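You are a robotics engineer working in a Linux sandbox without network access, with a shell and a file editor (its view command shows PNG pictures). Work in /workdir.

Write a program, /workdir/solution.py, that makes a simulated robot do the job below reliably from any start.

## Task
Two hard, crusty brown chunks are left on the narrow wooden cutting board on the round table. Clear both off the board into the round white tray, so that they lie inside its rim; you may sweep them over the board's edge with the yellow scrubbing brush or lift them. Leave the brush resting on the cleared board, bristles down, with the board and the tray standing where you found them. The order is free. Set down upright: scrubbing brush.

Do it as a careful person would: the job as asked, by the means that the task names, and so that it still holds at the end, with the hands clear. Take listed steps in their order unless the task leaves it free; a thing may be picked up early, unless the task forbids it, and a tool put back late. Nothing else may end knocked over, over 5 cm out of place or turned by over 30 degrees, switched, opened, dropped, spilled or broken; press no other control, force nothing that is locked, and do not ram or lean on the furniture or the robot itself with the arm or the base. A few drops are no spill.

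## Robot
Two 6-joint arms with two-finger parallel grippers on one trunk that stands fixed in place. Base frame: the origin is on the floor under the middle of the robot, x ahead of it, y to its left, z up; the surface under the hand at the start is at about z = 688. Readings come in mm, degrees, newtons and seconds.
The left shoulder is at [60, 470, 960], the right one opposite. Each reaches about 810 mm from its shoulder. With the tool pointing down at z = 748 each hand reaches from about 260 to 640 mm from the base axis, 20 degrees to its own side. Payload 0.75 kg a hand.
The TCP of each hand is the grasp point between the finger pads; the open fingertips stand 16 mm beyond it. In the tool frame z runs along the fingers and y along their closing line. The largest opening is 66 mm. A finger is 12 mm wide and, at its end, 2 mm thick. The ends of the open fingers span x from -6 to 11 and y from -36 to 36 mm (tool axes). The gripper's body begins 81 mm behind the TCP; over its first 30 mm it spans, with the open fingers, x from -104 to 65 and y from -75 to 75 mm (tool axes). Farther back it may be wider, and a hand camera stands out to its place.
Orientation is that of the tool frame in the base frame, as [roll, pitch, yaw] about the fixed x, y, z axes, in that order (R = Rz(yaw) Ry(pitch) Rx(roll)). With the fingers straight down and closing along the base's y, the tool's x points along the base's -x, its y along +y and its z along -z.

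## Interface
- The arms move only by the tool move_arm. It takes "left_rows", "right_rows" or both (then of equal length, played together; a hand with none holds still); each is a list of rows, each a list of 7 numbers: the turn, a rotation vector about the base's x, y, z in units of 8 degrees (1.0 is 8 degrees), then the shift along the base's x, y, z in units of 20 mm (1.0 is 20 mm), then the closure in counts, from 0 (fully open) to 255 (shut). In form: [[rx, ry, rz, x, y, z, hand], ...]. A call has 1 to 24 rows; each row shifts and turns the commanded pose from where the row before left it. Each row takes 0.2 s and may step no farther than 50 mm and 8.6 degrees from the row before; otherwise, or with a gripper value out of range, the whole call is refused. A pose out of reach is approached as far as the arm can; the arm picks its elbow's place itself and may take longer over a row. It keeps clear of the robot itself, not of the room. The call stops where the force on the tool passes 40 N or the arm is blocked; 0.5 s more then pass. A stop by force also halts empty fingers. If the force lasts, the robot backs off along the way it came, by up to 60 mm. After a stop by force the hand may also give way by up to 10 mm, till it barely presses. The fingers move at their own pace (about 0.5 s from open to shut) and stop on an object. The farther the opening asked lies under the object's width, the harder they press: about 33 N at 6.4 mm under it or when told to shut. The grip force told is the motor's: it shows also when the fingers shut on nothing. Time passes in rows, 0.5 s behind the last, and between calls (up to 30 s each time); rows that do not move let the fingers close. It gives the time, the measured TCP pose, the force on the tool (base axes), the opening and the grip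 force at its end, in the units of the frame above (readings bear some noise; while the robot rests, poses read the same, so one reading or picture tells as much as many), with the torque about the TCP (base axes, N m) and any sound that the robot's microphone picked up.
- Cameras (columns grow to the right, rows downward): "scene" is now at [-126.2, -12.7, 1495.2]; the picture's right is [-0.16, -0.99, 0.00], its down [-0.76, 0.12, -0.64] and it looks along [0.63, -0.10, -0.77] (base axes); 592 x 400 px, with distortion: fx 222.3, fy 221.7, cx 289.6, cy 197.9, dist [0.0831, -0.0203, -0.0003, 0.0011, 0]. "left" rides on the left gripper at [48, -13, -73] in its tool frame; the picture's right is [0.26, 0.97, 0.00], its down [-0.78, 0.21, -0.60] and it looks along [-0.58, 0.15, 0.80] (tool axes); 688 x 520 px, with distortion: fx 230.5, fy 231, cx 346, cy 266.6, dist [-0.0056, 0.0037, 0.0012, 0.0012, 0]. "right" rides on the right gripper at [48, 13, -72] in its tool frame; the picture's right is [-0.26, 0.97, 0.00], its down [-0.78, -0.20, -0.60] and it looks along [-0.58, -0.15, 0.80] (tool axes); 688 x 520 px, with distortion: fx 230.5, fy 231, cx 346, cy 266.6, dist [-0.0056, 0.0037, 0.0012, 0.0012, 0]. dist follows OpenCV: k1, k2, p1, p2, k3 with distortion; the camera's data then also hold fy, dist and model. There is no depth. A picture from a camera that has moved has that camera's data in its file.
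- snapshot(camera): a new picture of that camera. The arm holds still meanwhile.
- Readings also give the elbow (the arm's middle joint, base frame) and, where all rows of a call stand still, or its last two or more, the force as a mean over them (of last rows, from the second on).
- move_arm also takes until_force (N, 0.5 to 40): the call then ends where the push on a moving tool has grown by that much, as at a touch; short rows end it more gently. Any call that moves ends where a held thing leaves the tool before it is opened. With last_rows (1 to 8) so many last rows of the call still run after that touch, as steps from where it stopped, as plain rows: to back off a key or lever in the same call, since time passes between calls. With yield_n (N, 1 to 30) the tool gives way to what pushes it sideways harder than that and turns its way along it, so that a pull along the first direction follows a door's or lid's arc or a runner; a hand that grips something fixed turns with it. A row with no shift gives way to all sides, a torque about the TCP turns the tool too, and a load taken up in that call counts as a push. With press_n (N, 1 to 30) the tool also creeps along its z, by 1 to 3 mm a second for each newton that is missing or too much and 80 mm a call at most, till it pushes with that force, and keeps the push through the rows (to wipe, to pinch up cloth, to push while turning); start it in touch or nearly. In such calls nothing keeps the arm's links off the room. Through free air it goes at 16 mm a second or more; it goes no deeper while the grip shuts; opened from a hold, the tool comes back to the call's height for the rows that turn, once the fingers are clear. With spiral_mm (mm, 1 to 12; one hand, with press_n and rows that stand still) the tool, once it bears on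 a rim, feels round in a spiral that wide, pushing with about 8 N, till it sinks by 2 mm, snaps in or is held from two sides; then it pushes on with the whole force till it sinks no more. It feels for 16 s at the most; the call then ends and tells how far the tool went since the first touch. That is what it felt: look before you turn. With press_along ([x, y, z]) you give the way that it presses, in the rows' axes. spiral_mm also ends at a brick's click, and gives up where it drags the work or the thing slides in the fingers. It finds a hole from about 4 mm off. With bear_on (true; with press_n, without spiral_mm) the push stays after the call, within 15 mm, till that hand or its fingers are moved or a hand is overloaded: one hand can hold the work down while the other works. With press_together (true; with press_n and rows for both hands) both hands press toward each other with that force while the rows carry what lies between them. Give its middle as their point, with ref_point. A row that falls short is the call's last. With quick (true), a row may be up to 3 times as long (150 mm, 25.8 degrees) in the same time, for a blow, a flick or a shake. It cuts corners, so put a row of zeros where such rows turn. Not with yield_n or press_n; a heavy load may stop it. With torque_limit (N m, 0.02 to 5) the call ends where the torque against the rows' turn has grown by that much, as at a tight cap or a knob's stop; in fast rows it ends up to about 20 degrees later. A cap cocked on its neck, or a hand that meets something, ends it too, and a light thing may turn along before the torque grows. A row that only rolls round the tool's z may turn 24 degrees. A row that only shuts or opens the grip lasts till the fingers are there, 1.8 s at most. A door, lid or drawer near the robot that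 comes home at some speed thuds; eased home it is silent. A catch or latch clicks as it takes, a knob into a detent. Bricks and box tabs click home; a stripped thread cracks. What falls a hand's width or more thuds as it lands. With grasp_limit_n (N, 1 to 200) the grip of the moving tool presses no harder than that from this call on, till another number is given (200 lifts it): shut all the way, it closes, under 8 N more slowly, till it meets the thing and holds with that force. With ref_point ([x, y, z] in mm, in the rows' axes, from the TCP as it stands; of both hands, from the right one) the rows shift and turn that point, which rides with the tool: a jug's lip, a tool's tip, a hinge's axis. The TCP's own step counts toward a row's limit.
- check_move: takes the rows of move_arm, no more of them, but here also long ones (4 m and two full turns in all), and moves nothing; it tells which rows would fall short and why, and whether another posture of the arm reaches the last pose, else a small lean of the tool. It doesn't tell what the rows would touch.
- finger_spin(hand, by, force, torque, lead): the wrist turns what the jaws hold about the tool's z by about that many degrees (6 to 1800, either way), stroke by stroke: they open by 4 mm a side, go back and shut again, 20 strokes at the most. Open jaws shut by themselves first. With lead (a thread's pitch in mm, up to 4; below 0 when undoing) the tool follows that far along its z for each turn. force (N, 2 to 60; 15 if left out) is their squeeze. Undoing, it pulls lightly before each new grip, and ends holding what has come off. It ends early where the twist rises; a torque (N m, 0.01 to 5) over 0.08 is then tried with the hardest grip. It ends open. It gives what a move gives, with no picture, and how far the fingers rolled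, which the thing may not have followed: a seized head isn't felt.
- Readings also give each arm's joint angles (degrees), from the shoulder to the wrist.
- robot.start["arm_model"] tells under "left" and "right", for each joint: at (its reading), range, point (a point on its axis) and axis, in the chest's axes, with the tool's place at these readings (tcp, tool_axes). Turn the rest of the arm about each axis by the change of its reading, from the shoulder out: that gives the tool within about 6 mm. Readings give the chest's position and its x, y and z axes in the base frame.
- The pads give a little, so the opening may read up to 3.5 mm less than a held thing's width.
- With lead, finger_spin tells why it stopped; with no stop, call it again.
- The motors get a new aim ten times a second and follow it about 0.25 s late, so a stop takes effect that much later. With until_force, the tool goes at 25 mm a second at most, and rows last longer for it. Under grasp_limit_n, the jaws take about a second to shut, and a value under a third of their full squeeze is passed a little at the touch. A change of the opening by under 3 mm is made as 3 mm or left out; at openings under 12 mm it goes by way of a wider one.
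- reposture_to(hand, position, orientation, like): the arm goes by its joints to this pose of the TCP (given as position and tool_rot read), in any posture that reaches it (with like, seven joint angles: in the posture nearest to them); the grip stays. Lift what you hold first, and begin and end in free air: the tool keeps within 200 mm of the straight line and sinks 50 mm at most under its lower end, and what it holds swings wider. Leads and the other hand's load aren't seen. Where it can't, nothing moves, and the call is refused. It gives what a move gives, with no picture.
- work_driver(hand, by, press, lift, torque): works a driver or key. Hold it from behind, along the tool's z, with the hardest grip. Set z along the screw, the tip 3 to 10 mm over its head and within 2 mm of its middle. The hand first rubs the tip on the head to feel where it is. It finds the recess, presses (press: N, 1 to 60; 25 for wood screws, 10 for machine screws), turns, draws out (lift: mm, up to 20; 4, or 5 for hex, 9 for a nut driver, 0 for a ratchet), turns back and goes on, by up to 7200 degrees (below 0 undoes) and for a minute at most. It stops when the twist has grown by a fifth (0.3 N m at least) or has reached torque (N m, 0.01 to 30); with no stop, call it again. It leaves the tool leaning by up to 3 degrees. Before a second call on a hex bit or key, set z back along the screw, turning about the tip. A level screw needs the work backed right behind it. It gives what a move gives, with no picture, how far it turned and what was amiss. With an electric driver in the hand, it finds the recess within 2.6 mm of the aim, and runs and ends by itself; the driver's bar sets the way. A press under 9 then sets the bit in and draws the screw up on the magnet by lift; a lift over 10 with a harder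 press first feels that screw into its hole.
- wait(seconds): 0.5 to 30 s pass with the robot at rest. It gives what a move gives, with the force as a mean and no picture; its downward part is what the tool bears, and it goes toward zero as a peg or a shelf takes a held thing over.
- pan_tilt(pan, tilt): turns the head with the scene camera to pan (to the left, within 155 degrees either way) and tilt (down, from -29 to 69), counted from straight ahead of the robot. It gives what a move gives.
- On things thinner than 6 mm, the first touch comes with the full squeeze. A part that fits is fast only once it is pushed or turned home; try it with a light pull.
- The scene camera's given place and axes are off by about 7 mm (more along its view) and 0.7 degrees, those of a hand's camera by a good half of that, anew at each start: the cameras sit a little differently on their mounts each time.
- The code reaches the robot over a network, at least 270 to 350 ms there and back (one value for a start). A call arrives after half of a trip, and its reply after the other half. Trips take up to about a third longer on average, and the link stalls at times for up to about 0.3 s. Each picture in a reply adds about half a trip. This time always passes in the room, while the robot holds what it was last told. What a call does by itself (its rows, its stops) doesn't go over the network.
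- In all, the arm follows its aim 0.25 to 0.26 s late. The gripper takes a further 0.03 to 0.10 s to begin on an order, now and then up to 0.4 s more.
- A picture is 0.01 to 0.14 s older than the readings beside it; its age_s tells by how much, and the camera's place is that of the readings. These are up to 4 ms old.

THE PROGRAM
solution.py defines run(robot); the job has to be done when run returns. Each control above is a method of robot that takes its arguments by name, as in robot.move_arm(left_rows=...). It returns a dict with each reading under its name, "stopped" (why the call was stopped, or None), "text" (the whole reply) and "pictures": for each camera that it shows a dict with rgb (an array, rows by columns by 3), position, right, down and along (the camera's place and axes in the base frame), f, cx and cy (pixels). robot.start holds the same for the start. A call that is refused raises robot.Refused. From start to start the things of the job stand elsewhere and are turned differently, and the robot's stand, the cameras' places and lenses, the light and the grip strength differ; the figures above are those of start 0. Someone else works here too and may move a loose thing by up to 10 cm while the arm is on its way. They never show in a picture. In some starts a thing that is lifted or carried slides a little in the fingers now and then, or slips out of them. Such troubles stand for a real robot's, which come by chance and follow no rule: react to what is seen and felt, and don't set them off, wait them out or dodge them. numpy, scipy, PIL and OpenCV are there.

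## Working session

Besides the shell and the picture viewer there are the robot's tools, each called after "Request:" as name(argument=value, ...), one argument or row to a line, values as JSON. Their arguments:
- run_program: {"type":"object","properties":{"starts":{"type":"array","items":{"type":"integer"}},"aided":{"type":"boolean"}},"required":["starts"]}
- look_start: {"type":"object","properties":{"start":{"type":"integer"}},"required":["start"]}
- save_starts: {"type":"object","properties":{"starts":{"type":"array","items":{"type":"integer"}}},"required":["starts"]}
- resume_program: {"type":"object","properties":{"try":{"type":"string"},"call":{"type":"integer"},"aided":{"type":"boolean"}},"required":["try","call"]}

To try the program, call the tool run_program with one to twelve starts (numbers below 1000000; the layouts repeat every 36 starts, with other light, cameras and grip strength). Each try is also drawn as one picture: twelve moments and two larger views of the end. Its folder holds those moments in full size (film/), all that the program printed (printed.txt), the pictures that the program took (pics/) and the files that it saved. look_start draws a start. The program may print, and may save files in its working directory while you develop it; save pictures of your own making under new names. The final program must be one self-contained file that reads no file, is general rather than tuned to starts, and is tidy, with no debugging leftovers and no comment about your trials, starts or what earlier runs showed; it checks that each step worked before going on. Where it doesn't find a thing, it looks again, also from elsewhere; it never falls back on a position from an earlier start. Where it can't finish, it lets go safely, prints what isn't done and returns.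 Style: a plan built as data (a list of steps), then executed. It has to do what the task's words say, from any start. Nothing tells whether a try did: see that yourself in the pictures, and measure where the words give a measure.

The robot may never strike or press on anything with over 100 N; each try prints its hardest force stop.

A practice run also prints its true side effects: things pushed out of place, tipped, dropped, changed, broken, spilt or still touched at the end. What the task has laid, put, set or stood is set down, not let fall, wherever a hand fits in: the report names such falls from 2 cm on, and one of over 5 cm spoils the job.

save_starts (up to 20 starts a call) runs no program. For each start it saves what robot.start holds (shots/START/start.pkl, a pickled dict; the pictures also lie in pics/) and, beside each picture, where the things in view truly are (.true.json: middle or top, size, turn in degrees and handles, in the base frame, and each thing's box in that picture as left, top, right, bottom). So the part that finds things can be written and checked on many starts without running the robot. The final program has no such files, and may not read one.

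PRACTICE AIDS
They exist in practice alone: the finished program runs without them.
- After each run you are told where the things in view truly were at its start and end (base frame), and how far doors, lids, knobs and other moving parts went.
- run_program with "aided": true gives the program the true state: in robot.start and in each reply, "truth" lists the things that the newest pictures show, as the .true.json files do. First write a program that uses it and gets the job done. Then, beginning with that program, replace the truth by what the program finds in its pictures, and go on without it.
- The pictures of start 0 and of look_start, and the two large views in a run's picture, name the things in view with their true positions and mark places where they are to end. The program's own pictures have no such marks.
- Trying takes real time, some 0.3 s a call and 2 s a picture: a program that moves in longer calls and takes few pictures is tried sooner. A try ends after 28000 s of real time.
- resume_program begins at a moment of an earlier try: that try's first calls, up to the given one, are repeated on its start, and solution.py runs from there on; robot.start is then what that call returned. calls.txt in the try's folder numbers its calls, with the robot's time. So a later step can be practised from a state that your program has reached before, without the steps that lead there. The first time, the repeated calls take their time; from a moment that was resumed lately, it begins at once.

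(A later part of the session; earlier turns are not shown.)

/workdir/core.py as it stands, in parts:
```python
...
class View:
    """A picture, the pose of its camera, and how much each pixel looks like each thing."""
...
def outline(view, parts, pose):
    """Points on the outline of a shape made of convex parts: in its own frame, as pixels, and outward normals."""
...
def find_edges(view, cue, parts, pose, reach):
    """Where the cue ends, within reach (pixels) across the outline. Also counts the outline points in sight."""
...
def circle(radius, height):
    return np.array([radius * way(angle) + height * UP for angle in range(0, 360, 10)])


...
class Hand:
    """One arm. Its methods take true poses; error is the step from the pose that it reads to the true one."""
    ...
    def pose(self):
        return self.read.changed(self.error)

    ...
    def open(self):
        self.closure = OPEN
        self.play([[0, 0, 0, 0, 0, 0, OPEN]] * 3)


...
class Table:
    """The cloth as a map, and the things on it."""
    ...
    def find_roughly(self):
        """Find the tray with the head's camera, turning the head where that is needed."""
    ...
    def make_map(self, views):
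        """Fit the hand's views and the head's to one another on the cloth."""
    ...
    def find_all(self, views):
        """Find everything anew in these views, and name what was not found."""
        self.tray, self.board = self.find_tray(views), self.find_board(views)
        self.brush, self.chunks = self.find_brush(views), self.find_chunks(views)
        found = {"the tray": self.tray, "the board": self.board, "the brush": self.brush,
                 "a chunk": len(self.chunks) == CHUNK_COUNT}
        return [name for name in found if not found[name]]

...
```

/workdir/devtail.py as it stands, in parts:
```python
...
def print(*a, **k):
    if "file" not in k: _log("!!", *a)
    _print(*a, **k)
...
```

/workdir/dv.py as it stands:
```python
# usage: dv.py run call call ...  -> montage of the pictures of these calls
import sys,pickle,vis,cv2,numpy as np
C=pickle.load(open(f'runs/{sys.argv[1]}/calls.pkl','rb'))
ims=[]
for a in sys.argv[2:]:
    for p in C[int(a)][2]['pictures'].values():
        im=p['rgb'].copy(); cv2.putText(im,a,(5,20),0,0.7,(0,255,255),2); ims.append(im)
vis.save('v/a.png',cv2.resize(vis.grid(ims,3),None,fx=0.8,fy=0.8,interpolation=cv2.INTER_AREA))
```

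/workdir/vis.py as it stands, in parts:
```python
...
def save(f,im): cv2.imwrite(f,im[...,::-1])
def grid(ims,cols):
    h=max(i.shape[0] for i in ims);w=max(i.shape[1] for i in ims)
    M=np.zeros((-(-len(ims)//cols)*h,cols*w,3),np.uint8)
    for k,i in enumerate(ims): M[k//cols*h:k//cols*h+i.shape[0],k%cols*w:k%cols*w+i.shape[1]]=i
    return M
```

```bash
cd /workdir; grep -v "check:" runs/010_start25/dev.txt | sed -n '7,75p' | cut -c1-190; grep "check:" runs/010_start25/dev.txt | cut -c1-140 | sort | uniq -c | sort -rn | head -5
```

```text
   map [422.   48.  706.4] 735 [-0.4 -1.5  4.4 -3.8  2.8  0.8] [ 52.   13.8 -78.5] [209. 210. 202.]
   found
      tray(260, 260, 52) p[419.2  42.  706.4] yaw 0.0 tilt 0 s 0.83
      board(260, 100, 13) p[294.2 -97.1 706.4] yaw 135.0 tilt 0 s 0.58
      brush(163, 63, 84) p[ 541.4 -129.8  706.4] yaw -134.0 tilt 0 s 0.94
      chunk(70, 50, 35) p[254.8 -57.1 719.4] yaw 45.5 tilt 0 s 0.97
      chunk(70, 50, 35) p[ 337.3 -141.1  719.4] yaw 46.3 tilt 0 s 0.95 []
== choose_grip chunk(70, 50, 35) p[254.8 -57.1 719.4] yaw 45.5 tilt 0 s 0.97
   grip [ 0.12  0.   -0.99] tilt 7 goal [362.  39. 712.] 55 slack 172 37
== approach chunk(70, 50, 35) p[254.8 -57.1 719.4] yaw 45.5 tilt 0 s 0.97
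   play#11 10 t18.9 true[252.8 -61.5 852.9] read-aim[ 0.1 -1.5  7.8] F[2.4, 4.3, 5.5] gap66.0/0.0 q[65, 24, 0, 98, -2, 52, 25]  
   look err [ 0.  -0.8  4.5 -1.   1.   2.3] n 226
   refit chunk(70, 50, 35) p[254.2 -56.7 719.4] yaw 45.8 tilt 0 s 0.90 [ 0.   0.   0.3 -0.6  0.4  0. ]
   play#13 5 t21.9 true[254.  -57.6 799.7] read-aim[-0.  -2.3  6.1] F[0.5, 2.0, 5.5] gap66.0/0.1 q[65, 31, 0, 99, -3, 44, 26]  
   look err [ 0.1 -0.9  4.5 -0.6  0.5  3.2] n 165
   refit chunk(70, 50, 35) p[254.3 -56.7 719.4] yaw 45.2 tilt 0 s 0.74 [ 0.   0.  -0.6  0.1 -0.1  0. ]
   play#15 2 t24.1 true[253.7 -57.3 785.6] read-aim[-0.7 -2.9  5.2] F[-0.1, -0.4, 5.4] gap66.0/0.1 q[66, 32, 0, 99, -3, 42, 27]  
   look err [ 0.1 -0.9  4.5 -0.7  0.2  3.8] n 130
   refit chunk(70, 50, 35) p[254.4 -56.9 719.4] yaw 45.1 tilt 0 s 0.71 [ 0.   0.  -0.2  0.1 -0.1  0. ]
   play#17 1 t26.2 true[253.7 -57.6 779.9] read-aim[-1.3 -3.6  4.6] F[-1.0, -3.1, 5.0] gap66.0/0.0 q[66, 33, 0, 99, -3, 42, 27]  
== take chunk(70, 50, 35) p[254.4 -56.9 719.4] yaw 45.1 tilt 0 s 0.97
   play#18 1 t27.2 true[252.7 -59.3 771.9] read-aim[-3.  -6.   2.6] F[-4.7, -9.1, 4.6] gap66.0/0.1 q[66, 34, 0, 99, -3, 41, 28]  
   play#19 1 t28.2 true[253.8 -57.  766.5] read-aim[-3.6 -6.1  3.2] F[-4.2, -8.4, 4.7] gap66.0/0.0 q[66, 35, 0, 99, -3, 40, 28]  
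   play#20 1 t29.2 true[254.2 -56.3 760.8] read-aim[-3.8 -5.5  3.5] F[-4.4, -9.2, 6.0] gap66.0/0.1 q[66, 36, 0, 99, -4, 39, 28]  
   play#21 1 t30.2 true[254.9 -56.2 754.5] read-aim[-3.3 -4.8  3.2] F[-3.9, -8.9, 5.9] gap66.0/0.1 q[66, 37, 0, 99, -4, 38, 28]  
   play#22 1 t31.2 true[255.7 -55.4 749.2] read-aim[-2.  -3.3  3.9] F[-1.4, -2.2, 4.9] gap66.0/0.0 q[66, 38, 0, 99, -3, 37, 28]  
   play#23 1 t32.2 true[255.8 -54.7 747.5] read-aim[-0.5 -1.1  5. ] F[1.8, 5.1, 5.3] gap66.0/0.0 q[66, 38, 0, 99, -3, 37, 28]  
   look err [ 0.1 -0.9  4.5 -0.3  0.5  4.5] n 40
   refit chunk(70, 50, 35) p[255.3 -57.5 719.4] yaw 43.8 tilt 0 s 0.54 [ 0.   0.  -1.3  0.9 -0.6  0. ]
   play#25 3 t35.8 true[255.1 -56.1 746.6] read-aim[-1.6 -2.8  3.4] F[-1.4, -0.1, 4.0] gap48.8/3.1 q[66, 38, 0, 99, -3, 37, 27]  
   play#26 3 t37.2 true[255.1 -56.2 746.6] read-aim[-1.6 -2.9  3.4] F[-0.3, -0.2, 4.4] gap47.4/7.6 q[66, 38, 0, 99, -3, 37, 27]  
== carry chunk(70, 50, 35) p[255.3 -57.5 719.4] yaw 43.8 tilt 0 s 0.97
   play#27 5 t40.8 true[253.3 -63.1 808.1] read-aim[0. 0. 0.] F[-3.6, -6.5, 0.0] gap15.1/0.1 q[65, 30, 0, 98, -3, 48, 26] stopped in row 5 (right hand): the held thing left the tool; the com
!! Trouble: the right arm was stopped (stopped in row 5 (right hand): the held thing left the tool; the commanded pose is now the measured one)
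== let_go 
   play#28 1 t41.9 true[253.6 -61.1 808.3] read-aim[0.3 2.  6.2] F[-0.9, -2.0, 5.5] gap0.4/0.1 q[65, 30, 0, 98, -2, 47, 26]  
   play#29 1 t42.9 true[254.7 -60.9 803.7] read-aim[1.7 4.2 7.6] F[1.3, 3.2, 4.8] gap0.4/0.0 q[65, 31, 0, 99, -3, 46, 27]  
   play#30 1 t43.9 true[253.8 -63.  797.8] read-aim[2.2 4.3 7.7] F[0.4, 1.8, 3.9] gap0.4/0.1 q[65, 31, 0, 99, -3, 46, 27]  
   play#31 1 t44.9 true[253.1 -63.3 791.9] read-aim[2.  4.1 7.8] F[2.3, 3.3, 5.7] gap0.4/0.1 q[65, 32, 0, 99, -3, 45, 27]  
   play#32 1 t45.9 true[253.  -63.9 785.9] read-aim[1.7 3.3 7.8] F[1.6, 2.5, 5.1] gap0.4/0.0 q[65, 33, 0, 99, -3, 44, 27]  
   play#33 1 t46.9 true[252.6 -63.7 779.5] read-aim[1.  2.7 7.4] F[0.0, 0.6, 4.8] gap0.4/0.0 q[65, 34, 0, 99, -3, 44, 27]  
   play#34 1 t47.9 true[252.  -64.6 772.6] read-aim[-0.3  1.2  6.5] F[-2.6, -5.6, 5.4] gap0.4/0.1 q[65, 34, 0, 99, -3, 43, 27]  
   play#35 1 t48.9 true[252.5 -63.8 767.6] read-aim[-1.1  0.5  7.5] F[-4.6, -8.2, 8.2] gap0.4/0.1 q[65, 35, 0, 99, -2, 42, 26]  
   play#36 1 t49.9 true[253.5 -62.1 766.7] read-aim[-0.9  1.5 12.6] F[-6.0, -11.6, 17.0] gap0.4/0.1 q[65, 35, 0, 99, -3, 42, 26]  
   play#37 3 t51.8 true[259.3 -62.  766.5] read-aim[ 4.9  1.6 12.4] F[-0.3, -8.7, 15.6] gap65.0/0.0 q[65, 35, 0, 99, -4, 41, 27]  
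   play#38 12 t55.0 true[254.5 -65.7 877.1] read-aim[  0.1  -2.1 -13.4] F[-0.7, -2.0, -9.4] gap65.6/0.1 q[65, 24, 0, 94, -2, 60, 26]  
== survey 
   play#39 4 t56.6 true[240.6 -95.4 978.4] read-aim[  0.4   2.1 -12.1] F[-1.9, -1.9, -8.6] gap65.6/0.0 q[63, 15, 0, 87, 2, 82, 4]  
   look err [ 0.7 -0.3  4.6 -0.8  2.  -0.3] n 420
   play#41 4 t59.6 true[ 337.4 -124.3 1032.8] read-aim[0.  4.1 2.4] F[-12.1, -14.2, -8.5] gap65.6/0.1 q[51, 16, 0, 74, 0, 89, 4]  
   look err [ 0.4 -0.6  4.6 -1.7  2.5 -0.7] n 511
   play#43 5 t62.7 true[ 448.3 -185.2  962.4] read-aim[-1.4  5.2  8.3] F[2.3, 1.9, 6.4] gap65.6/0.1 q[36, 17, 0, 87, -1, 62, 5]  
   look err [-0.4 -1.3  4.4 -3.7  2.9  0.5] n 384
   found
      tray(260, 260, 52) p[419.   42.3 706.4] yaw 0.0 tilt 0 s 0.93
      board(260, 100, 13) p[294.2 -96.8 706.4] yaw 135.0 tilt 0 s 0.62
      brush(163, 63, 84) p[ 541.5 -129.9  706.4] yaw -134.3 tilt 0 s 0.97
      chunk(70, 50, 35) p[233.  -52.9 719.4] yaw 44.7 tilt 0 s 0.97
      chunk(70, 50, 35) p[ 337.5 -140.1  719.4] yaw 45.0 tilt 0 s 0.97 []
== choose_grip chunk(70, 50, 35) p[233.  -52.9 719.4] yaw 44.7 tilt 0 s 0.97
!! Trouble: no grip takes the chunk to its place
== let_go 
   play#127 3 t93.1 true[ 447.  -186.9  958.4] read-aim[-0.7  3.1  3.1] F[-3.0, -0.9, 0.3] gap65.6/0.0 q[36, 17, 0, 88, -1, 62, 5]  
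   play#128 1 t94.1 true[ 447.  -186.9  958.3] read-aim[-0.7  3.1  3. ] F[-2.7, -1.9, 1.2] gap65.6/0.1 q[36, 17, 0, 88, -1, 62, 5]  
== survey 
   play#129 8 t96.5 true[ 243.3 -102.1  984.3] read-aim[ 2.4  0.7 -6.2] F[-2.9, -5.9, -7.9] gap65.6/0.1 q[62, 14, 0, 87, 2, 84, 3]  
   look err [ 0.7 -0.2  4.6 -0.8  2.5  0.1] n 404
   play#131 4 t99.4 true[ 334.1 -123.2 1033.7] read-aim[-1.4  3.8  3.3] F[-12.5, -14.9, -7.2] gap65.6/0.1 q[52, 16, 0, 74, 0, 90, 4]  
   look err [ 0.4 -0.5  4.6 -1.7  2.3 -0.6] n 511
     18    check: right hand would fall short: row 2, 3 (row 2: the arm would meet the robot's body; short by 88.0 mm and 0.0 degrees; another postu
     12    check: right hand would fall short: row 2, 3 (row 2: the arm would meet the robot's body; short by 84.0 mm and 0.0 degrees; another postu
     12    check: right hand would fall short: row 2, 3 (row 2: the arm would meet the robot's body; short by 82.0 mm and 0.0 degrees; another postu
     12    check: right hand would fall short: row 2, 3 (row 2: the arm would meet the robot's body; short by 79.0 mm and 0.0 degrees; another postu
     12    check: right hand would fall short: row 2, 3 (row 2: the arm would meet the robot's body; short by 75.0 mm and 0.0 degrees; another postu
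```

View /workdir/runs/010_start25/film.png

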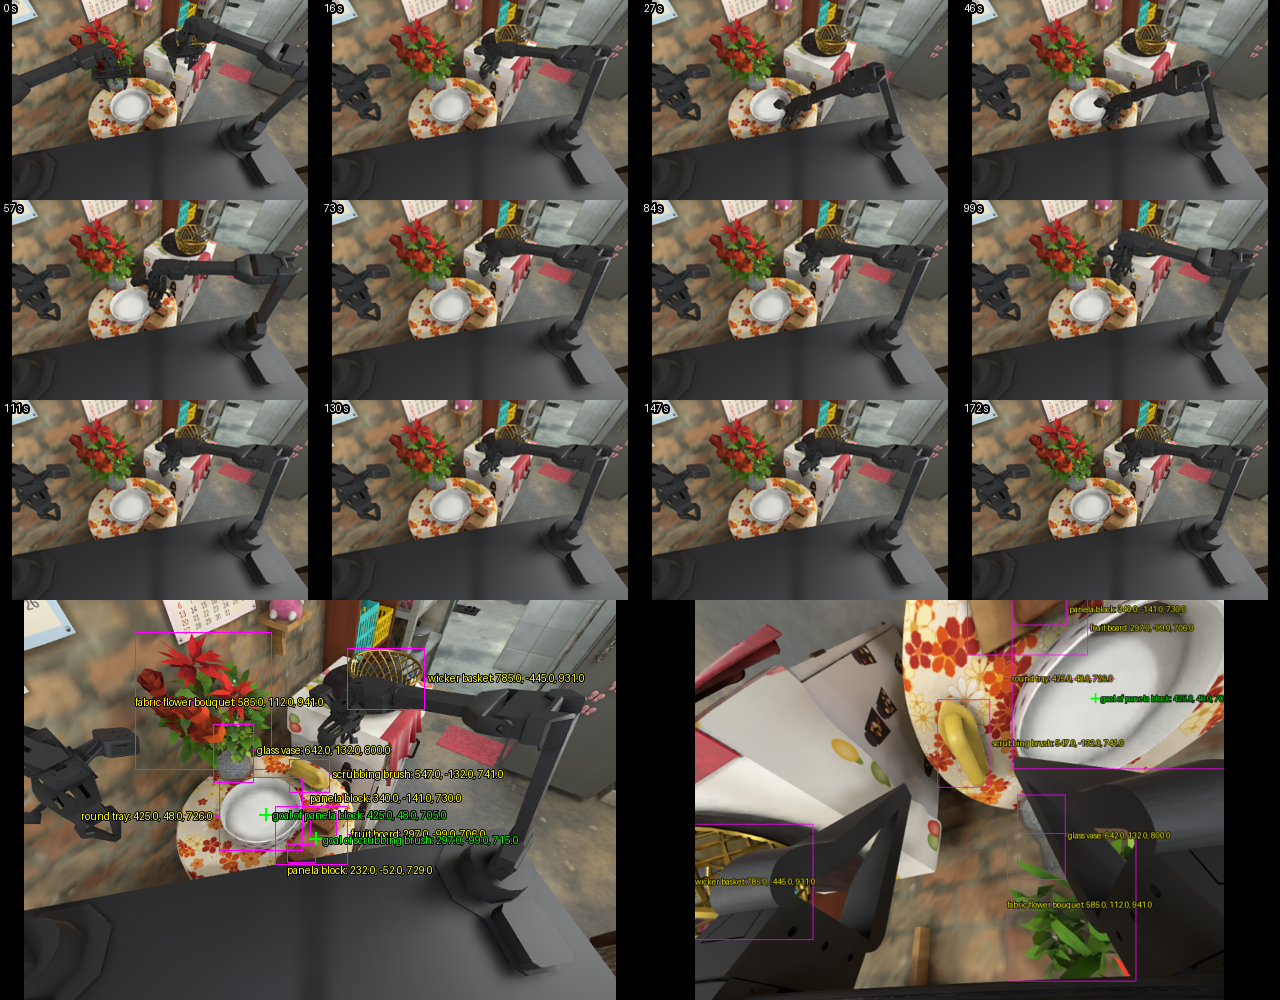

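```bash
cd /workdir; ls runs/010_start25/film; python3 - <<'E'
import pickle
C=pickle.load(open('/workdir/runs/010_start25/calls.pkl','rb'))
r=C[27][2]; print([l for l in r['text'].splitlines() if not l.startswith('left')][:3], r['text'][-500:], r.keys())
print([c[2]['text'] for c in C if c[0]=='check_move'][5])
E
python3 dv.py 010_start25 12 16 24 40 42 44
```

```text
00_0s.png
01_16s.png
02_27s.png
03_46s.png
04_57s.png
05_73s.png
06_84s.png
07_99s.png
08_111s.png
09_130s.png
10_147s.png
11_172s.png
['clock: 40.8', 'right_position: [253.6, -63.6, 803.6]', 'right_tool_rot: [-179.9, 4.4, -139.4]'] [-3.6, -6.5, 0.0]
right_wrist_torque: [0.3, -0.07, -0.05]
right_finger_gap: 15.1
right_grasp_force: 0.1
right_joint angles: [65.4, 30.1, 0.0, 98.5, -2.6, 47.6, 26.4]
right_elbow: [144.0, -286.2, 1189.9]
right joints allow a turn about the tool's z of: [150.0, -200.0]
chest position: [0.0, -0.0, 960.0]
chest axes: [[1.0, 0.0, 0.0], [0.0, 1.0, 0.0], [0.0, 0.0, 1.0]]
head pan, tilt: [-10.4, 52.6]
stopped in row 5 (right hand): the held thing left the tool; the commanded pose is now the measured one dict_keys(['stopped', 'text', 'clock', 'left_position', 'left_tool_rot', 'left_wrist_force', 'left_wrist_torque', 'left_finger_gap', 'left_grasp_force', 'left_joint angles', 'left_elbow', 'right_position', 'right_tool_rot', 'right_wrist_force', 'right_wrist_torque', 'right_finger_gap', 'right_grasp_force', 'right_joint angles', 'right_elbow', "right joints allow a turn about the tool's z of", 'chest position', 'chest axes', 'head pan, tilt', 'stopped in row 5 (right hand)', 'pictures'])
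right hand would fall short: row 2, 3 (row 2: the arm would meet the robot's body; short by 56.0 mm and 0.0 degrees; another posture of the arm reaches the last pose)
```

View /workdir/v/a.png

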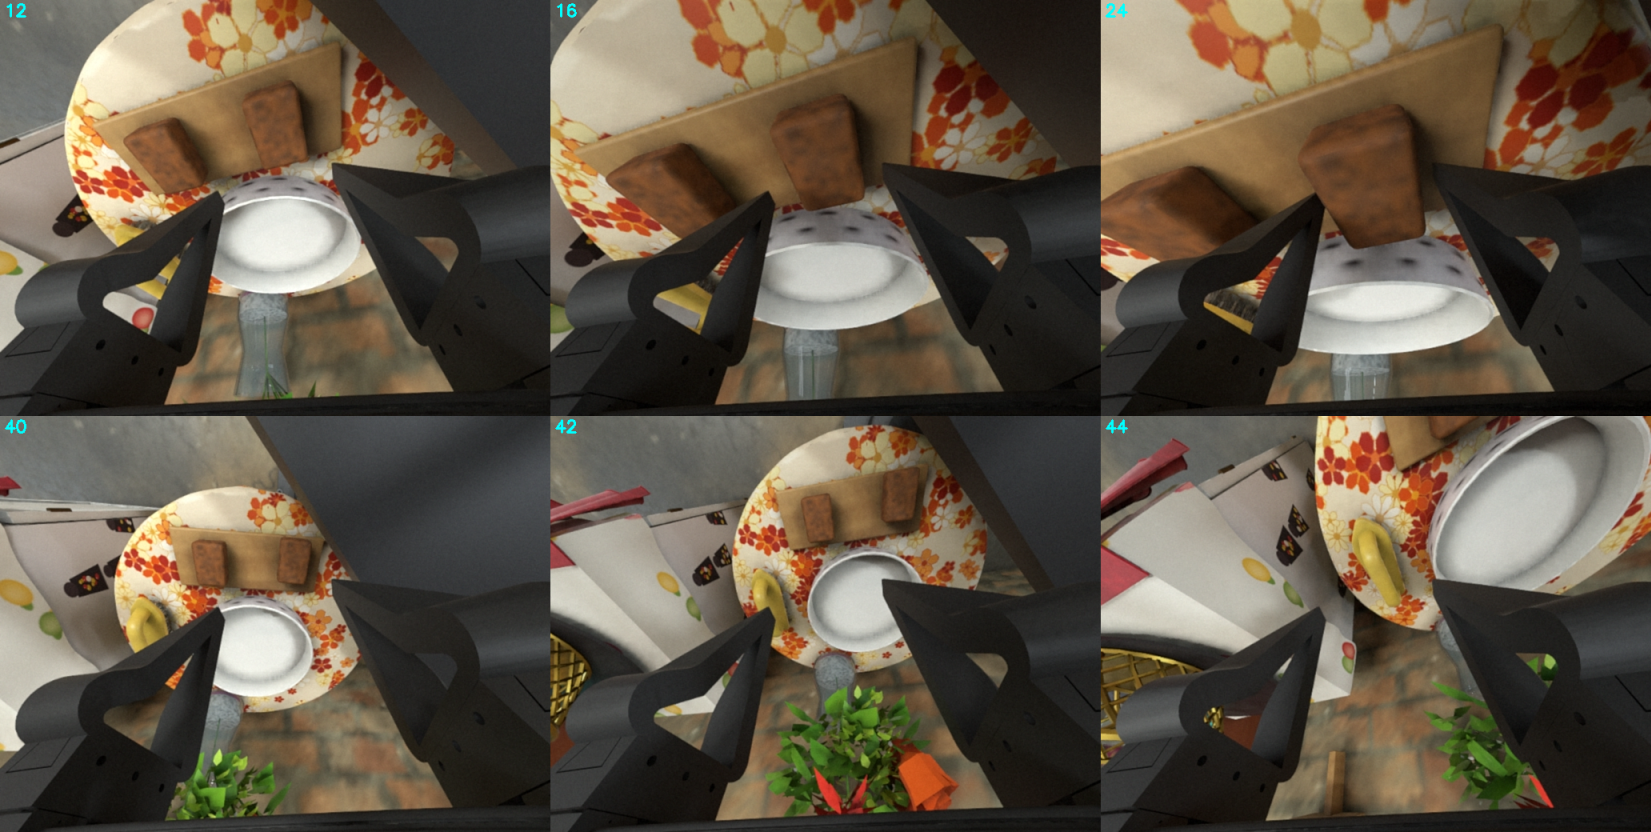

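```bash
cd /workdir; cat > solution.py <<'E'
import cv2,numpy as np
def run(robot):
    ims=[]
    for k in range(9):
        r=robot.move_arm(right_rows=[[0,0,0,0,0,0.6 if k else 0.9,255]])
        print(r['clock'],r['right_position'][2],r['right_finger_gap'],r['right_grasp_force'],bool(r['stopped']),end=' | ')
        ims.append(robot.snapshot(camera='right')['pictures']['right']['rgb'][40:340,150:550])
    cv2.imwrite('m.png',np.vstack([np.hstack(ims[i:i+3]) for i in (0,3,6)])[...,::-1])
E
```

```text
(no output)
```

Request:
resume_program(
  try="010_start25",
  call=26,
)

```text
start 25: the program ran to its end; ended at 52 s after 18 calls; force stops 0; side effects: none; picture: runs/011_start25/film.png
truly, at the start (base frame, mm): panela block middle [340.0, -141.0, 730.0], turned -135.0 degrees; coffee tray top [425.0, 48.0, 705.0], turned -135.0 degrees; panela block middle [255.0, -56.0, 730.0], turned -135.0 degrees; scrubbing brush middle [547.0, -132.0, 741.0], turned -135.0 degrees; fruit board middle [297.0, -99.0, 706.0], turned -45.0 degrees; fabric flower bouquet middle [585.0, 112.0, 941.0], turned -134.0 degrees; round tray middle [425.0, 48.0, 726.0], turned -135.0 degrees; glass vase middle [642.0, 132.0, 800.0], turned -135.0 degrees
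truly, at the end (base frame, mm): panela block middle [338.0, -142.0, 730.0], turned -134.0 degrees; coffee tray top [425.0, 48.0, 705.0], turned -135.0 degrees; panela block middle [250.0, -65.0, 729.0], turned -135.0 degrees; scrubbing brush middle [547.0, -132.0, 741.0], turned -135.0 degrees; fruit board middle [297.0, -99.0, 706.0], turned -45.0 degrees; round tray middle [425.0, 48.0, 726.0], turned -135.0 degrees; fabric flower bouquet middle [585.0, 112.0, 941.0], turned -134.0 degrees; glass vase middle [642.0, 132.0, 800.0], turned -135.0 degrees
38.3 742.3 47.5 7.9 False | 39.8 753.3 47.4 8.2 False | 41.2 765.1 47.4 8.1 False | 42.8 777.1 48.5 0.1 False | 44.8 781.5 18.7 0.0 True | 46.4 782.1 0.0 25.1 False | 47.9 792.1 0.0 25.8 False | 49.4 804.0 0.0 25.8 False | 50.9 815.7 0.0 25.6 False |
```

View /workdir/runs/011_start25/m.png

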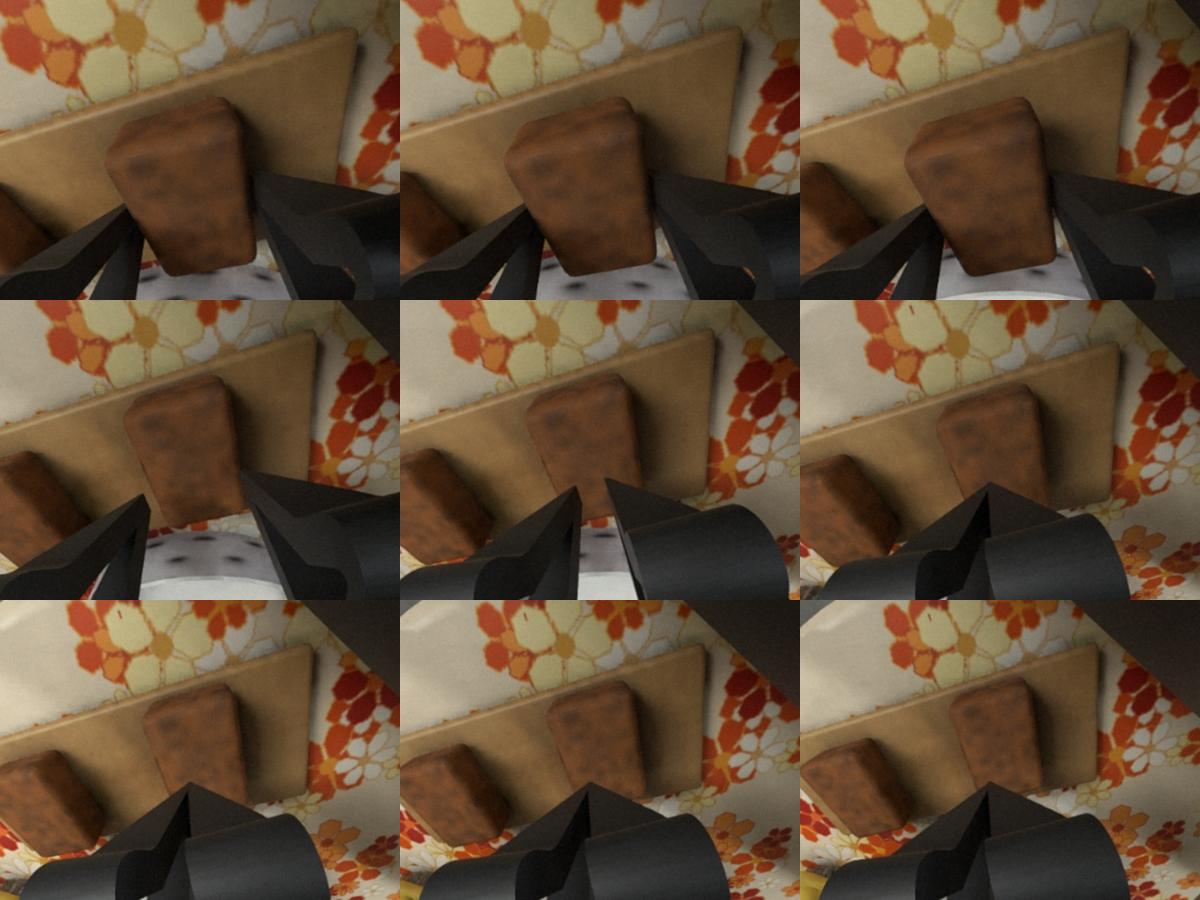

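```bash
cd /workdir; sed -n '/choose_grip brush/,/== survey/p' runs/010_start2/dev.txt | cut -c1-150; for s in 17 6; do sed -n '/choose_grip brush/,/== survey/p' runs/010_start$s/dev.txt | grep -v "play" | cut -c1-150; done
```

```text
== choose_grip brush(163, 63, 84) p[ 562.9 -120.8  698.2] yaw -53.1 tilt 0 s 0.91
   grip [ 0.07  0.26 -0.96] tilt 16 goal [325. -58. 711.] -45 slack 48 165
== approach brush(163, 63, 84) p[ 562.9 -120.8  698.2] yaw -53.1 tilt 0 s 0.91
   play#74 19 t109.2 true[ 552.9 -116.8  901.7] read-aim[-1.9  2.7  3.5] F[3.0, 2.7, 5.8] gap65.9/0.0 q[38, 46, 0, 49, -6, 69, 97]  
   look err [-3.3  2.5  4.1 -6.  -1.8 -4.2] n 254
   refit brush(163, 63, 84) p[ 561.5 -117.9  698.2] yaw -54.7 tilt 0 s 0.65 [ 0.   0.  -1.6 -1.5  3.   0. ]
   play#76 7 t112.7 true[ 561.  -117.9  822.7] read-aim[-2.6  2.8  3. ] F[3.8, 3.5, 6.0] gap65.9/0.1 q[36, 50, 0, 57, -5, 54, 98]  
   look err [-3.6  2.2  4.  -6.3 -1.8 -4.2] n 202
   refit brush(163, 63, 84) p[ 563.1 -120.7  698.2] yaw -52.4 tilt 0 s 0.52 [ 0.   0.   2.3 -0.4 -0.2  0. ]
   play#78 2 t115.1 true[ 561.6 -117.7  808.8] read-aim[-2.2  3.4  3.7] F[4.7, 3.7, 5.6] gap65.9/0.0 q[36, 51, 0, 58, -4, 52, 96]  
   look err [-3.5  2.   4.  -6.3 -2.  -4.5] n 190
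   refit brush(163, 63, 84) p[ 562.6 -120.6  698.2] yaw -52.4 tilt 0 s 0.51 [ 0.   0.  -0.  -0.4  0.2  0. ]
   play#80 1 t117.2 true[ 560.2 -119.7  800.1] read-aim[-3.1  2.3  1.5] F[-1.9, -1.6, 5.0] gap65.9/0.1 q[36, 52, 0, 58, -4, 51, 95]  
== take brush(163, 63, 84) p[ 562.9 -120.9  698.2] yaw -52.4 tilt 0 s 0.91
   play#81 1 t118.3 true[ 559.6 -120.5  791. ] read-aim[-4.6  0.3 -1.6] F[-14.2, -10.9, 4.9] gap65.9/0.2 q[36, 53, 0, 58, -4, 51, 95]  
   play#82 1 t119.3 true[ 560.8 -118.7  784.9] read-aim[-4.9  0.2 -1.7] F[-18.7, -12.2, 3.2] gap65.9/0.1 q[36, 54, 0, 58, -4, 50, 95]  
   play#83 1 t120.3 true[ 563.8 -116.4  782.2] read-aim[-2.1  2.3  1.6] F[-1.1, 0.1, 4.7] gap65.9/0.0 q[36, 54, 0, 58, -4, 48, 95]  
   play#84 1 t121.4 true[ 561.6 -120.   776.2] read-aim[-1.6  0.8  1.6] F[-7.8, -6.9, 3.2] gap65.9/0.0 q[36, 54, 0, 59, -4, 48, 96]  
   play#85 1 t122.4 true[ 560.5 -120.8  768.2] read-aim[-2.2 -1.4 -0.4] F[-7.1, -6.2, 4.4] gap65.9/0.1 q[36, 55, 0, 59, -4, 48, 96]  
   look err [-3.4  2.1  4.  -5.9 -2.7 -4. ] n 125
   refit brush(163, 63, 84) p[ 559.9 -115.9  698.2] yaw -54.2 tilt 0 s 0.60 [ 0.   0.  -1.8 -3.   5.   0. ]
   play#87 3 t128.1 true[ 561.1 -120.4  768. ] read-aim[-2.  -0.3 -1.1] F[-10.9, -9.2, 3.1] gap22.4/2.8 q[36, 55, 0, 59, -4, 48, 96]  
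   play#88 3 t129.5 true[ 561.3 -120.3  768. ] read-aim[-1.8 -0.2 -1.1] F[1.0, -0.1, 5.7] gap22.0/24.6 q[36, 55, 0, 59, -4, 48, 96]  
== carry brush(163, 63, 84) p[ 563.4 -120.5  698.2] yaw -54.2 tilt 0 s 0.91
   play#89 4 t131.1 true[ 555.4 -124.7  785. ] read-aim[ -9.   -5.5 -36. ] F[-1.4, -0.4, -9.8] gap21.8/24.4 q[36, 54, 0, 57, -4, 54, 95]  
   play#90 2 t132.6 true[ 562.8 -119.1  806.1] read-aim[ -8.8  -5.3 -36.9] F[7.3, 6.1, -8.7] gap21.8/24.6 q[36, 52, 0, 56, -4, 53, 95]  
   play#91 4 t134.2 true[ 519.7 -143.7  819.1] read-aim[ -4.1  -3.  -24.8] F[19.1, 14.1, -7.5] gap21.8/24.8 q[36, 40, 0, 78, -4, 43, 95]  
   play#92 3 t135.6 true[ 517.8 -143.8  808.7] read-aim[-1.3 -0.8 -2.3] F[6.1, 4.1, 3.2] gap21.8/24.8 q[36, 40, 0, 80, -4, 39, 95]  
   play#93 5 t137.6 true[ 437.2 -150.1  791.6] read-aim[ -5.5  -2.9 -17.7] F[14.3, 12.7, -8.3] gap21.8/24.9 q[42, 33, 0, 97, -8, 34, 101]  
   play#94 2 t138.8 true[ 438.4 -148.4  803.2] read-aim[ -8.5  -3.3 -21.5] F[5.6, 5.5, -9.4] gap21.8/24.5 q[42, 32, 0, 97, -7, 34, 100]  
   play#95 6 t140.8 true[ 376.4 -101.9  810.2] read-aim[ -3.6  -3.3 -18.3] F[11.9, 14.1, -8.7] gap21.1/22.3 q[52, 29, 0, 100, -13, 33, 113]  
   play#96 5 t142.7 true[324.4 -57.2 817.3] read-aim[-3.2 -3.8 -8. ] F[-4.0, -9.4, -4.1] gap21.1/21.6 q[61, 29, 0, 99, -16, 36, 121]  
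   play#97 1 t143.7 true[323.4 -54.4 813.2] read-aim[-3.8 -1.6  2.2] F[-4.4, -6.2, 4.0] gap21.1/22.0 q[61, 30, 0, 99, -15, 35, 121]  
   play#98 1 t144.7 true[324.2 -56.9 805.5] read-aim[-3.7 -1.8  0.7] F[-9.2, -14.2, 1.8] gap21.1/22.4 q[60, 31, 0, 98, -15, 35, 120]  
== set_down brush(163, 63, 84) p[ 563.4 -120.5  698.2] yaw -54.2 tilt 0 s 0.91
   look err [-3.4  2.1  4.  -5.9 -2.7 -4. ] n 35
   play#100 1 t146.8 true[324.5 -57.4 805.4] read-aim[-3.2 -2.6  0.1] F[-9.1, -14.2, 1.7] gap21.1/21.7 q[60, 31, 0, 98, -15, 36, 120]  
   play#101 1 t147.8 true[326.5 -56.4 802.2] read-aim[-0.7 -2.3  2.9] F[-1.4, -3.4, 4.3] gap21.1/22.1 q[60, 31, 0, 98, -16, 35, 121]  
   play#102 1 t148.8 true[325.8 -55.1 797.8] read-aim[ 1.1 -0.7  4.5] F[2.7, 2.8, 5.4] gap21.1/22.0 q[60, 32, 0, 98, -16, 34, 122]  
   play#103 1 t149.8 true[323.9 -56.  791.9] read-aim[ 0.9 -0.1  4.6] F[0.0, -1.4, 3.9] gap21.1/21.6 q[61, 32, 0, 99, -16, 33, 122]  
   play#104 1 t150.9 true[323.  -56.6 786. ] read-aim[-0.1 -0.   4.7] F[2.4, 1.8, 4.9] gap21.1/21.8 q[61, 33, 0, 99, -16, 33, 122]  
   play#105 1 t151.9 true[323.1 -56.3 781.2] read-aim[-1.   0.4  5.9] F[-0.1, -0.3, 6.7] gap21.1/21.9 q[61, 34, 0, 99, -17, 32, 122]  
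   play#106 1 t153.0 true[324.3 -55.3 778.1] read-aim[-0.7  1.7  8.8] F[1.7, 3.8, 10.3] gap21.1/22.0 q[60, 34, 0, 99, -17, 31, 122]  
   play#107 1 t154.1 true[325.3 -54.7 777.4] read-aim[ 0.5  3.7 14.1] F[-3.5, -5.6, 15.1] gap21.1/22.5 q[61, 34, 0, 99, -18, 30, 124]  
   play#108 3 t156.1 true[324.9 -55.8 772.8] read-aim[0.1 2.6 9.5] F[-1.2, 0.6, 12.9] gap65.7/0.0 q[60, 35, 0, 99, -17, 31, 123]  
   play#109 6 t158.1 true[319.9 -65.7 813.2] read-aim[ -4.9  -7.3 -18.6] F[0.1, -1.8, -11.3] gap65.9/0.0 q[60, 30, 0, 98, -14, 40, 119]  
   play#110 3 t159.5 true[318.8 -58.2 883.3] read-aim[ -2.1  -4.1 -20.1] F[1.0, -1.1, -9.7] gap65.9/0.1 q[61, 22, 0, 95, -13, 46, 117]  
== survey 
== choose_grip brush(163, 63, 84) p[ 652.6 -162.2  693.3] yaw -133.8 tilt 0 s 1.00
   grip [-0.56  0.   -0.83] tilt 34 goal [ 401. -130.  706.] 135 slack 44 112
== approach brush(163, 63, 84) p[ 652.6 -162.2  693.3] yaw -133.8 tilt 0 s 1.00
   look err [ 1.7  0.8  0.5  1.2 -2.3 -1.8] n 88
   refit brush(163, 63, 84) p[ 664.9 -150.5  693.3] yaw -135.0 tilt 0 s 0.83 [ 0.   0.  -1.2 12.2 11.7  0. ]
   look err [ 1.6  1.   0.3  1.4 -2.3 -3. ] n 77
   refit brush(163, 63, 84) p[ 656.  -159.6  693.3] yaw -134.5 tilt 0 s 0.87 [0.  0.  0.5 2.8 3.1 0. ]
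   look err [ 1.6  0.9  0.2  1.6 -1.8 -3.7] n 78
   refit brush(163, 63, 84) p[ 655.3 -159.7  693.3] yaw -134.4 tilt 0 s 0.97 [0.  0.  0.1 2.3 2.8 0. ]
== take brush(163, 63, 84) p[ 652.7 -162.3  693.3] yaw -134.4 tilt 0 s 1.00
   look err [ 1.5  0.7 -0.1  2.3 -1.1 -4.3] n 54
   refit brush(163, 63, 84) p[ 652.  -162.   693.3] yaw -134.6 tilt 0 s 0.64 [ 0.   0.  -0.2 -0.7  0.3  0. ]
== carry brush(163, 63, 84) p[ 652.2 -161.8  693.3] yaw -134.6 tilt 0 s 1.00
== set_down brush(163, 63, 84) p[ 652.2 -161.8  693.3] yaw -134.6 tilt 0 s 1.00
   look err [-0.1  4.  -1.5 -4.3 -3.1 -6.7] n 55
== survey 
== choose_grip brush(163, 63, 84) p[ 584.1 -158.1  697.6] yaw -133.9 tilt 0 s 0.95
   grip [-0.28  0.   -0.96] tilt 16 goal [ 368. -102.  711.] 136 slack 45 117
== approach brush(163, 63, 84) p[ 584.1 -158.1  697.6] yaw -133.9 tilt 0 s 0.95
   look err [ 2.7  1.1 -2.3  1.7  0.9  0.8] n 214
   refit brush(163, 63, 84) p[ 586.3 -156.9  697.6] yaw -133.7 tilt 0 s 0.95 [0.  0.  0.1 2.2 1.3 0. ]
   look err [ 2.6  1.  -2.7  1.7  0.8 -0.4] n 179
   refit brush(163, 63, 84) p[ 584.8 -158.   697.6] yaw -134.1 tilt 0 s 0.92 [ 0.   0.  -0.4  0.2  0.6  0. ]
   look err [ 2.6  1.  -2.7  1.8  0.9 -0.6] n 168
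   refit brush(163, 63, 84) p[ 584.5 -157.9  697.6] yaw -134.1 tilt 0 s 0.95 [0.  0.  0.1 0.1 0.5 0. ]
== take brush(163, 63, 84) p[ 584.2 -158.2  697.6] yaw -134.1 tilt 0 s 0.95
   look err [ 2.5  1.  -2.9  2.   0.5 -0.3] n 67
   refit brush(163, 63, 84) p[ 584.4 -158.6  697.6] yaw -134.6 tilt 0 s 0.72 [ 0.   0.  -0.6  0.2 -0.3  0. ]
== carry brush(163, 63, 84) p[ 584.5 -158.5  697.6] yaw -134.6 tilt 0 s 0.95
== set_down brush(163, 63, 84) p[ 584.5 -158.5  697.6] yaw -134.6 tilt 0 s 0.95
   look err [ 2.5  1.  -2.9  2.   0.5 -0.3] n 15
== survey 
```

```bash
cd /workdir; cat > dv2.py <<'E'
# usage: dv2.py run:call run:call ...  -> montage of the pictures of these calls
import sys,pickle,vis,cv2,numpy as np
ims=[];cache={}
for a in sys.argv[1:]:
    r,c=a.split(':')
    if r not in cache: cache[r]=pickle.load(open(f'runs/{r}/calls.pkl','rb'))
    for p in cache[r][int(c)][2]['pictures'].values():
        im=p['rgb'].copy(); cv2.putText(im,a,(5,20),0,0.7,(0,255,255),2); ims.append(im)
vis.save('v/a.png',cv2.resize(vis.grid(ims,3),None,fx=0.75,fy=0.75,interpolation=cv2.INTER_AREA))
E
for s in 2 17 6; do grep snapshot runs/010_start$s/calls.txt | tail -9 | cut -d' ' -f1 | tr '\n' ' '; echo; done
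```

```text
62 75 77 79 86 99 112 114 116 
62 75 78 81 89 100 112 114 116 
63 77 80 82 91 102 113 115 117 
```

```bash
cd /workdir; python3 dv2.py 010_start2:77 010_start2:86 010_start2:99 010_start17:75 010_start17:89 010_start17:100 010_start6:77 010_start6:91 010_start6:102
```

```text
(no output)
```

View /workdir/v/a.png

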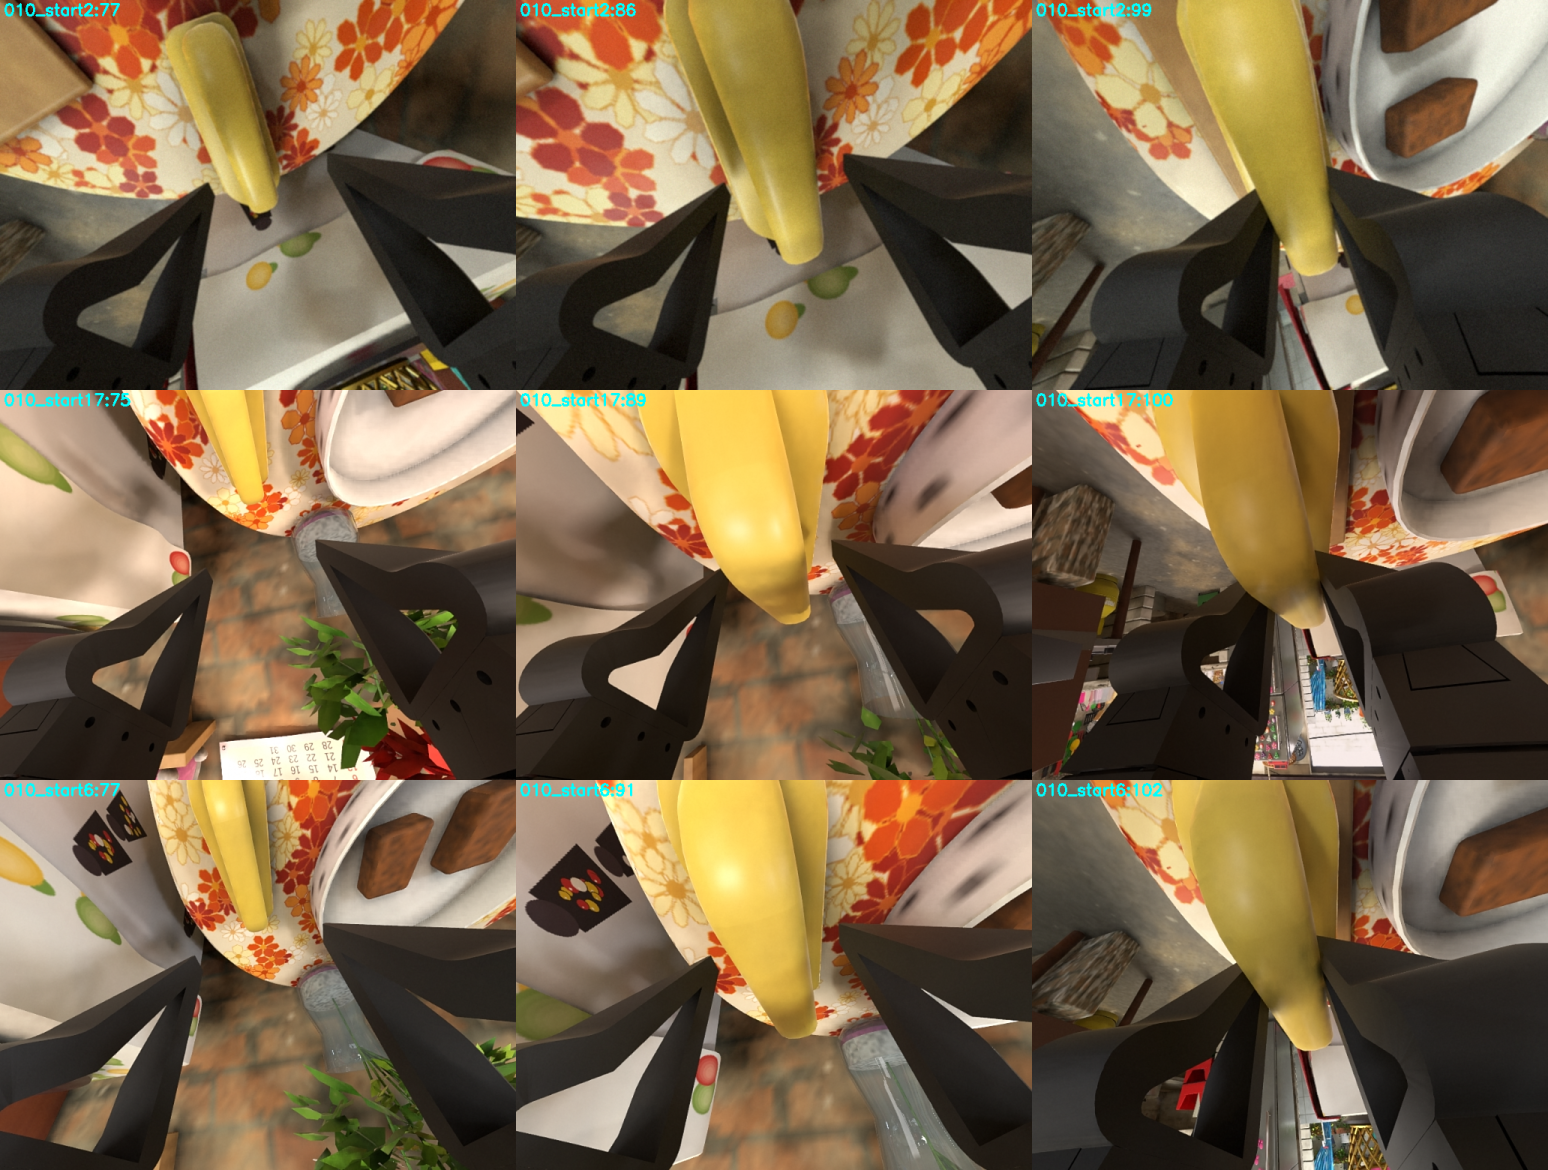

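```bash
cd /workdir; cat > rp.py <<'E'
# offline replay helpers
import pickle,numpy as np,core,re,json,glob
from core import *
class Fake:
    def __init__(s,C): s.C=C; s.start=C[0][2]; s.n=None
    def snapshot(s,camera): return s.C[s.n][2]
def snaps(C,cam): return [i for i,c in enumerate(C) if c[0]=='snapshot' and cam in c[2]['pictures']]
def load(run):
    C=pickle.load(open(f'runs/{run}/calls.pkl','rb')); R=Fake(C); h=Hand(R,'right'); t=Table(R,h)
    R.n=snaps(C,'scene')[0]; t.find_roughly()
    V=[View(C[i][2]['pictures']['right']) for i in snaps(C,'right')[:3]]
    t.make_map(V); return C,R,t,V
def look(R,t,n):
    R.n=n; t.hand.reading=[c[2] for c in R.C[:n] if c[0] in('move_arm','wait')][-1]; return t.look()
def draw(v,things,cue=None,reach=4):
    im=v.rgb.copy()
    if cue: im=(im*0.6).astype(np.uint8); im[...,1]+=np.uint8(np.nan_to_num(v.cues[cue])*100)
    for th in things:
        if not th: continue
        for q in outline(v,th.parts,th.pose)[1]: cv2.circle(im,tuple(q.astype(int)),1,(255,0,255),-1)
        for q in find_edges(v,th.kind,th.parts,th.pose,reach)[3]: cv2.circle(im,tuple(q.astype(int)),1,(0,255,255),-1)
    return im
E
cat > t4.py <<'E'
from rp import *
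import vis
ims=[]
for run in ('009_start0','010_start25','010_start17'):
    C,R,t,V=load(run); t.find_all(V); print(run,t.middle,t.tray.pose.p,t.tray.support)
    ims+=[draw(v,[t.tray],'tray')[:340,150:] for v in V]
vis.save('v/a.png',vis.grid(ims,3))
E
python3 t4.py
```

```text
009_start0 [464.          84.         693.76547202] [457.13588811  79.09344803 693.76547202] 0.545045045045045
010_start25 [422.          48.         706.44557634] [419.15400333  42.03292089 706.44557634] 0.8272058823529411
010_start17 [530.          -6.         693.26241293] [523.97081984  14.20434735 693.26241293] 0.5635593220338984
```

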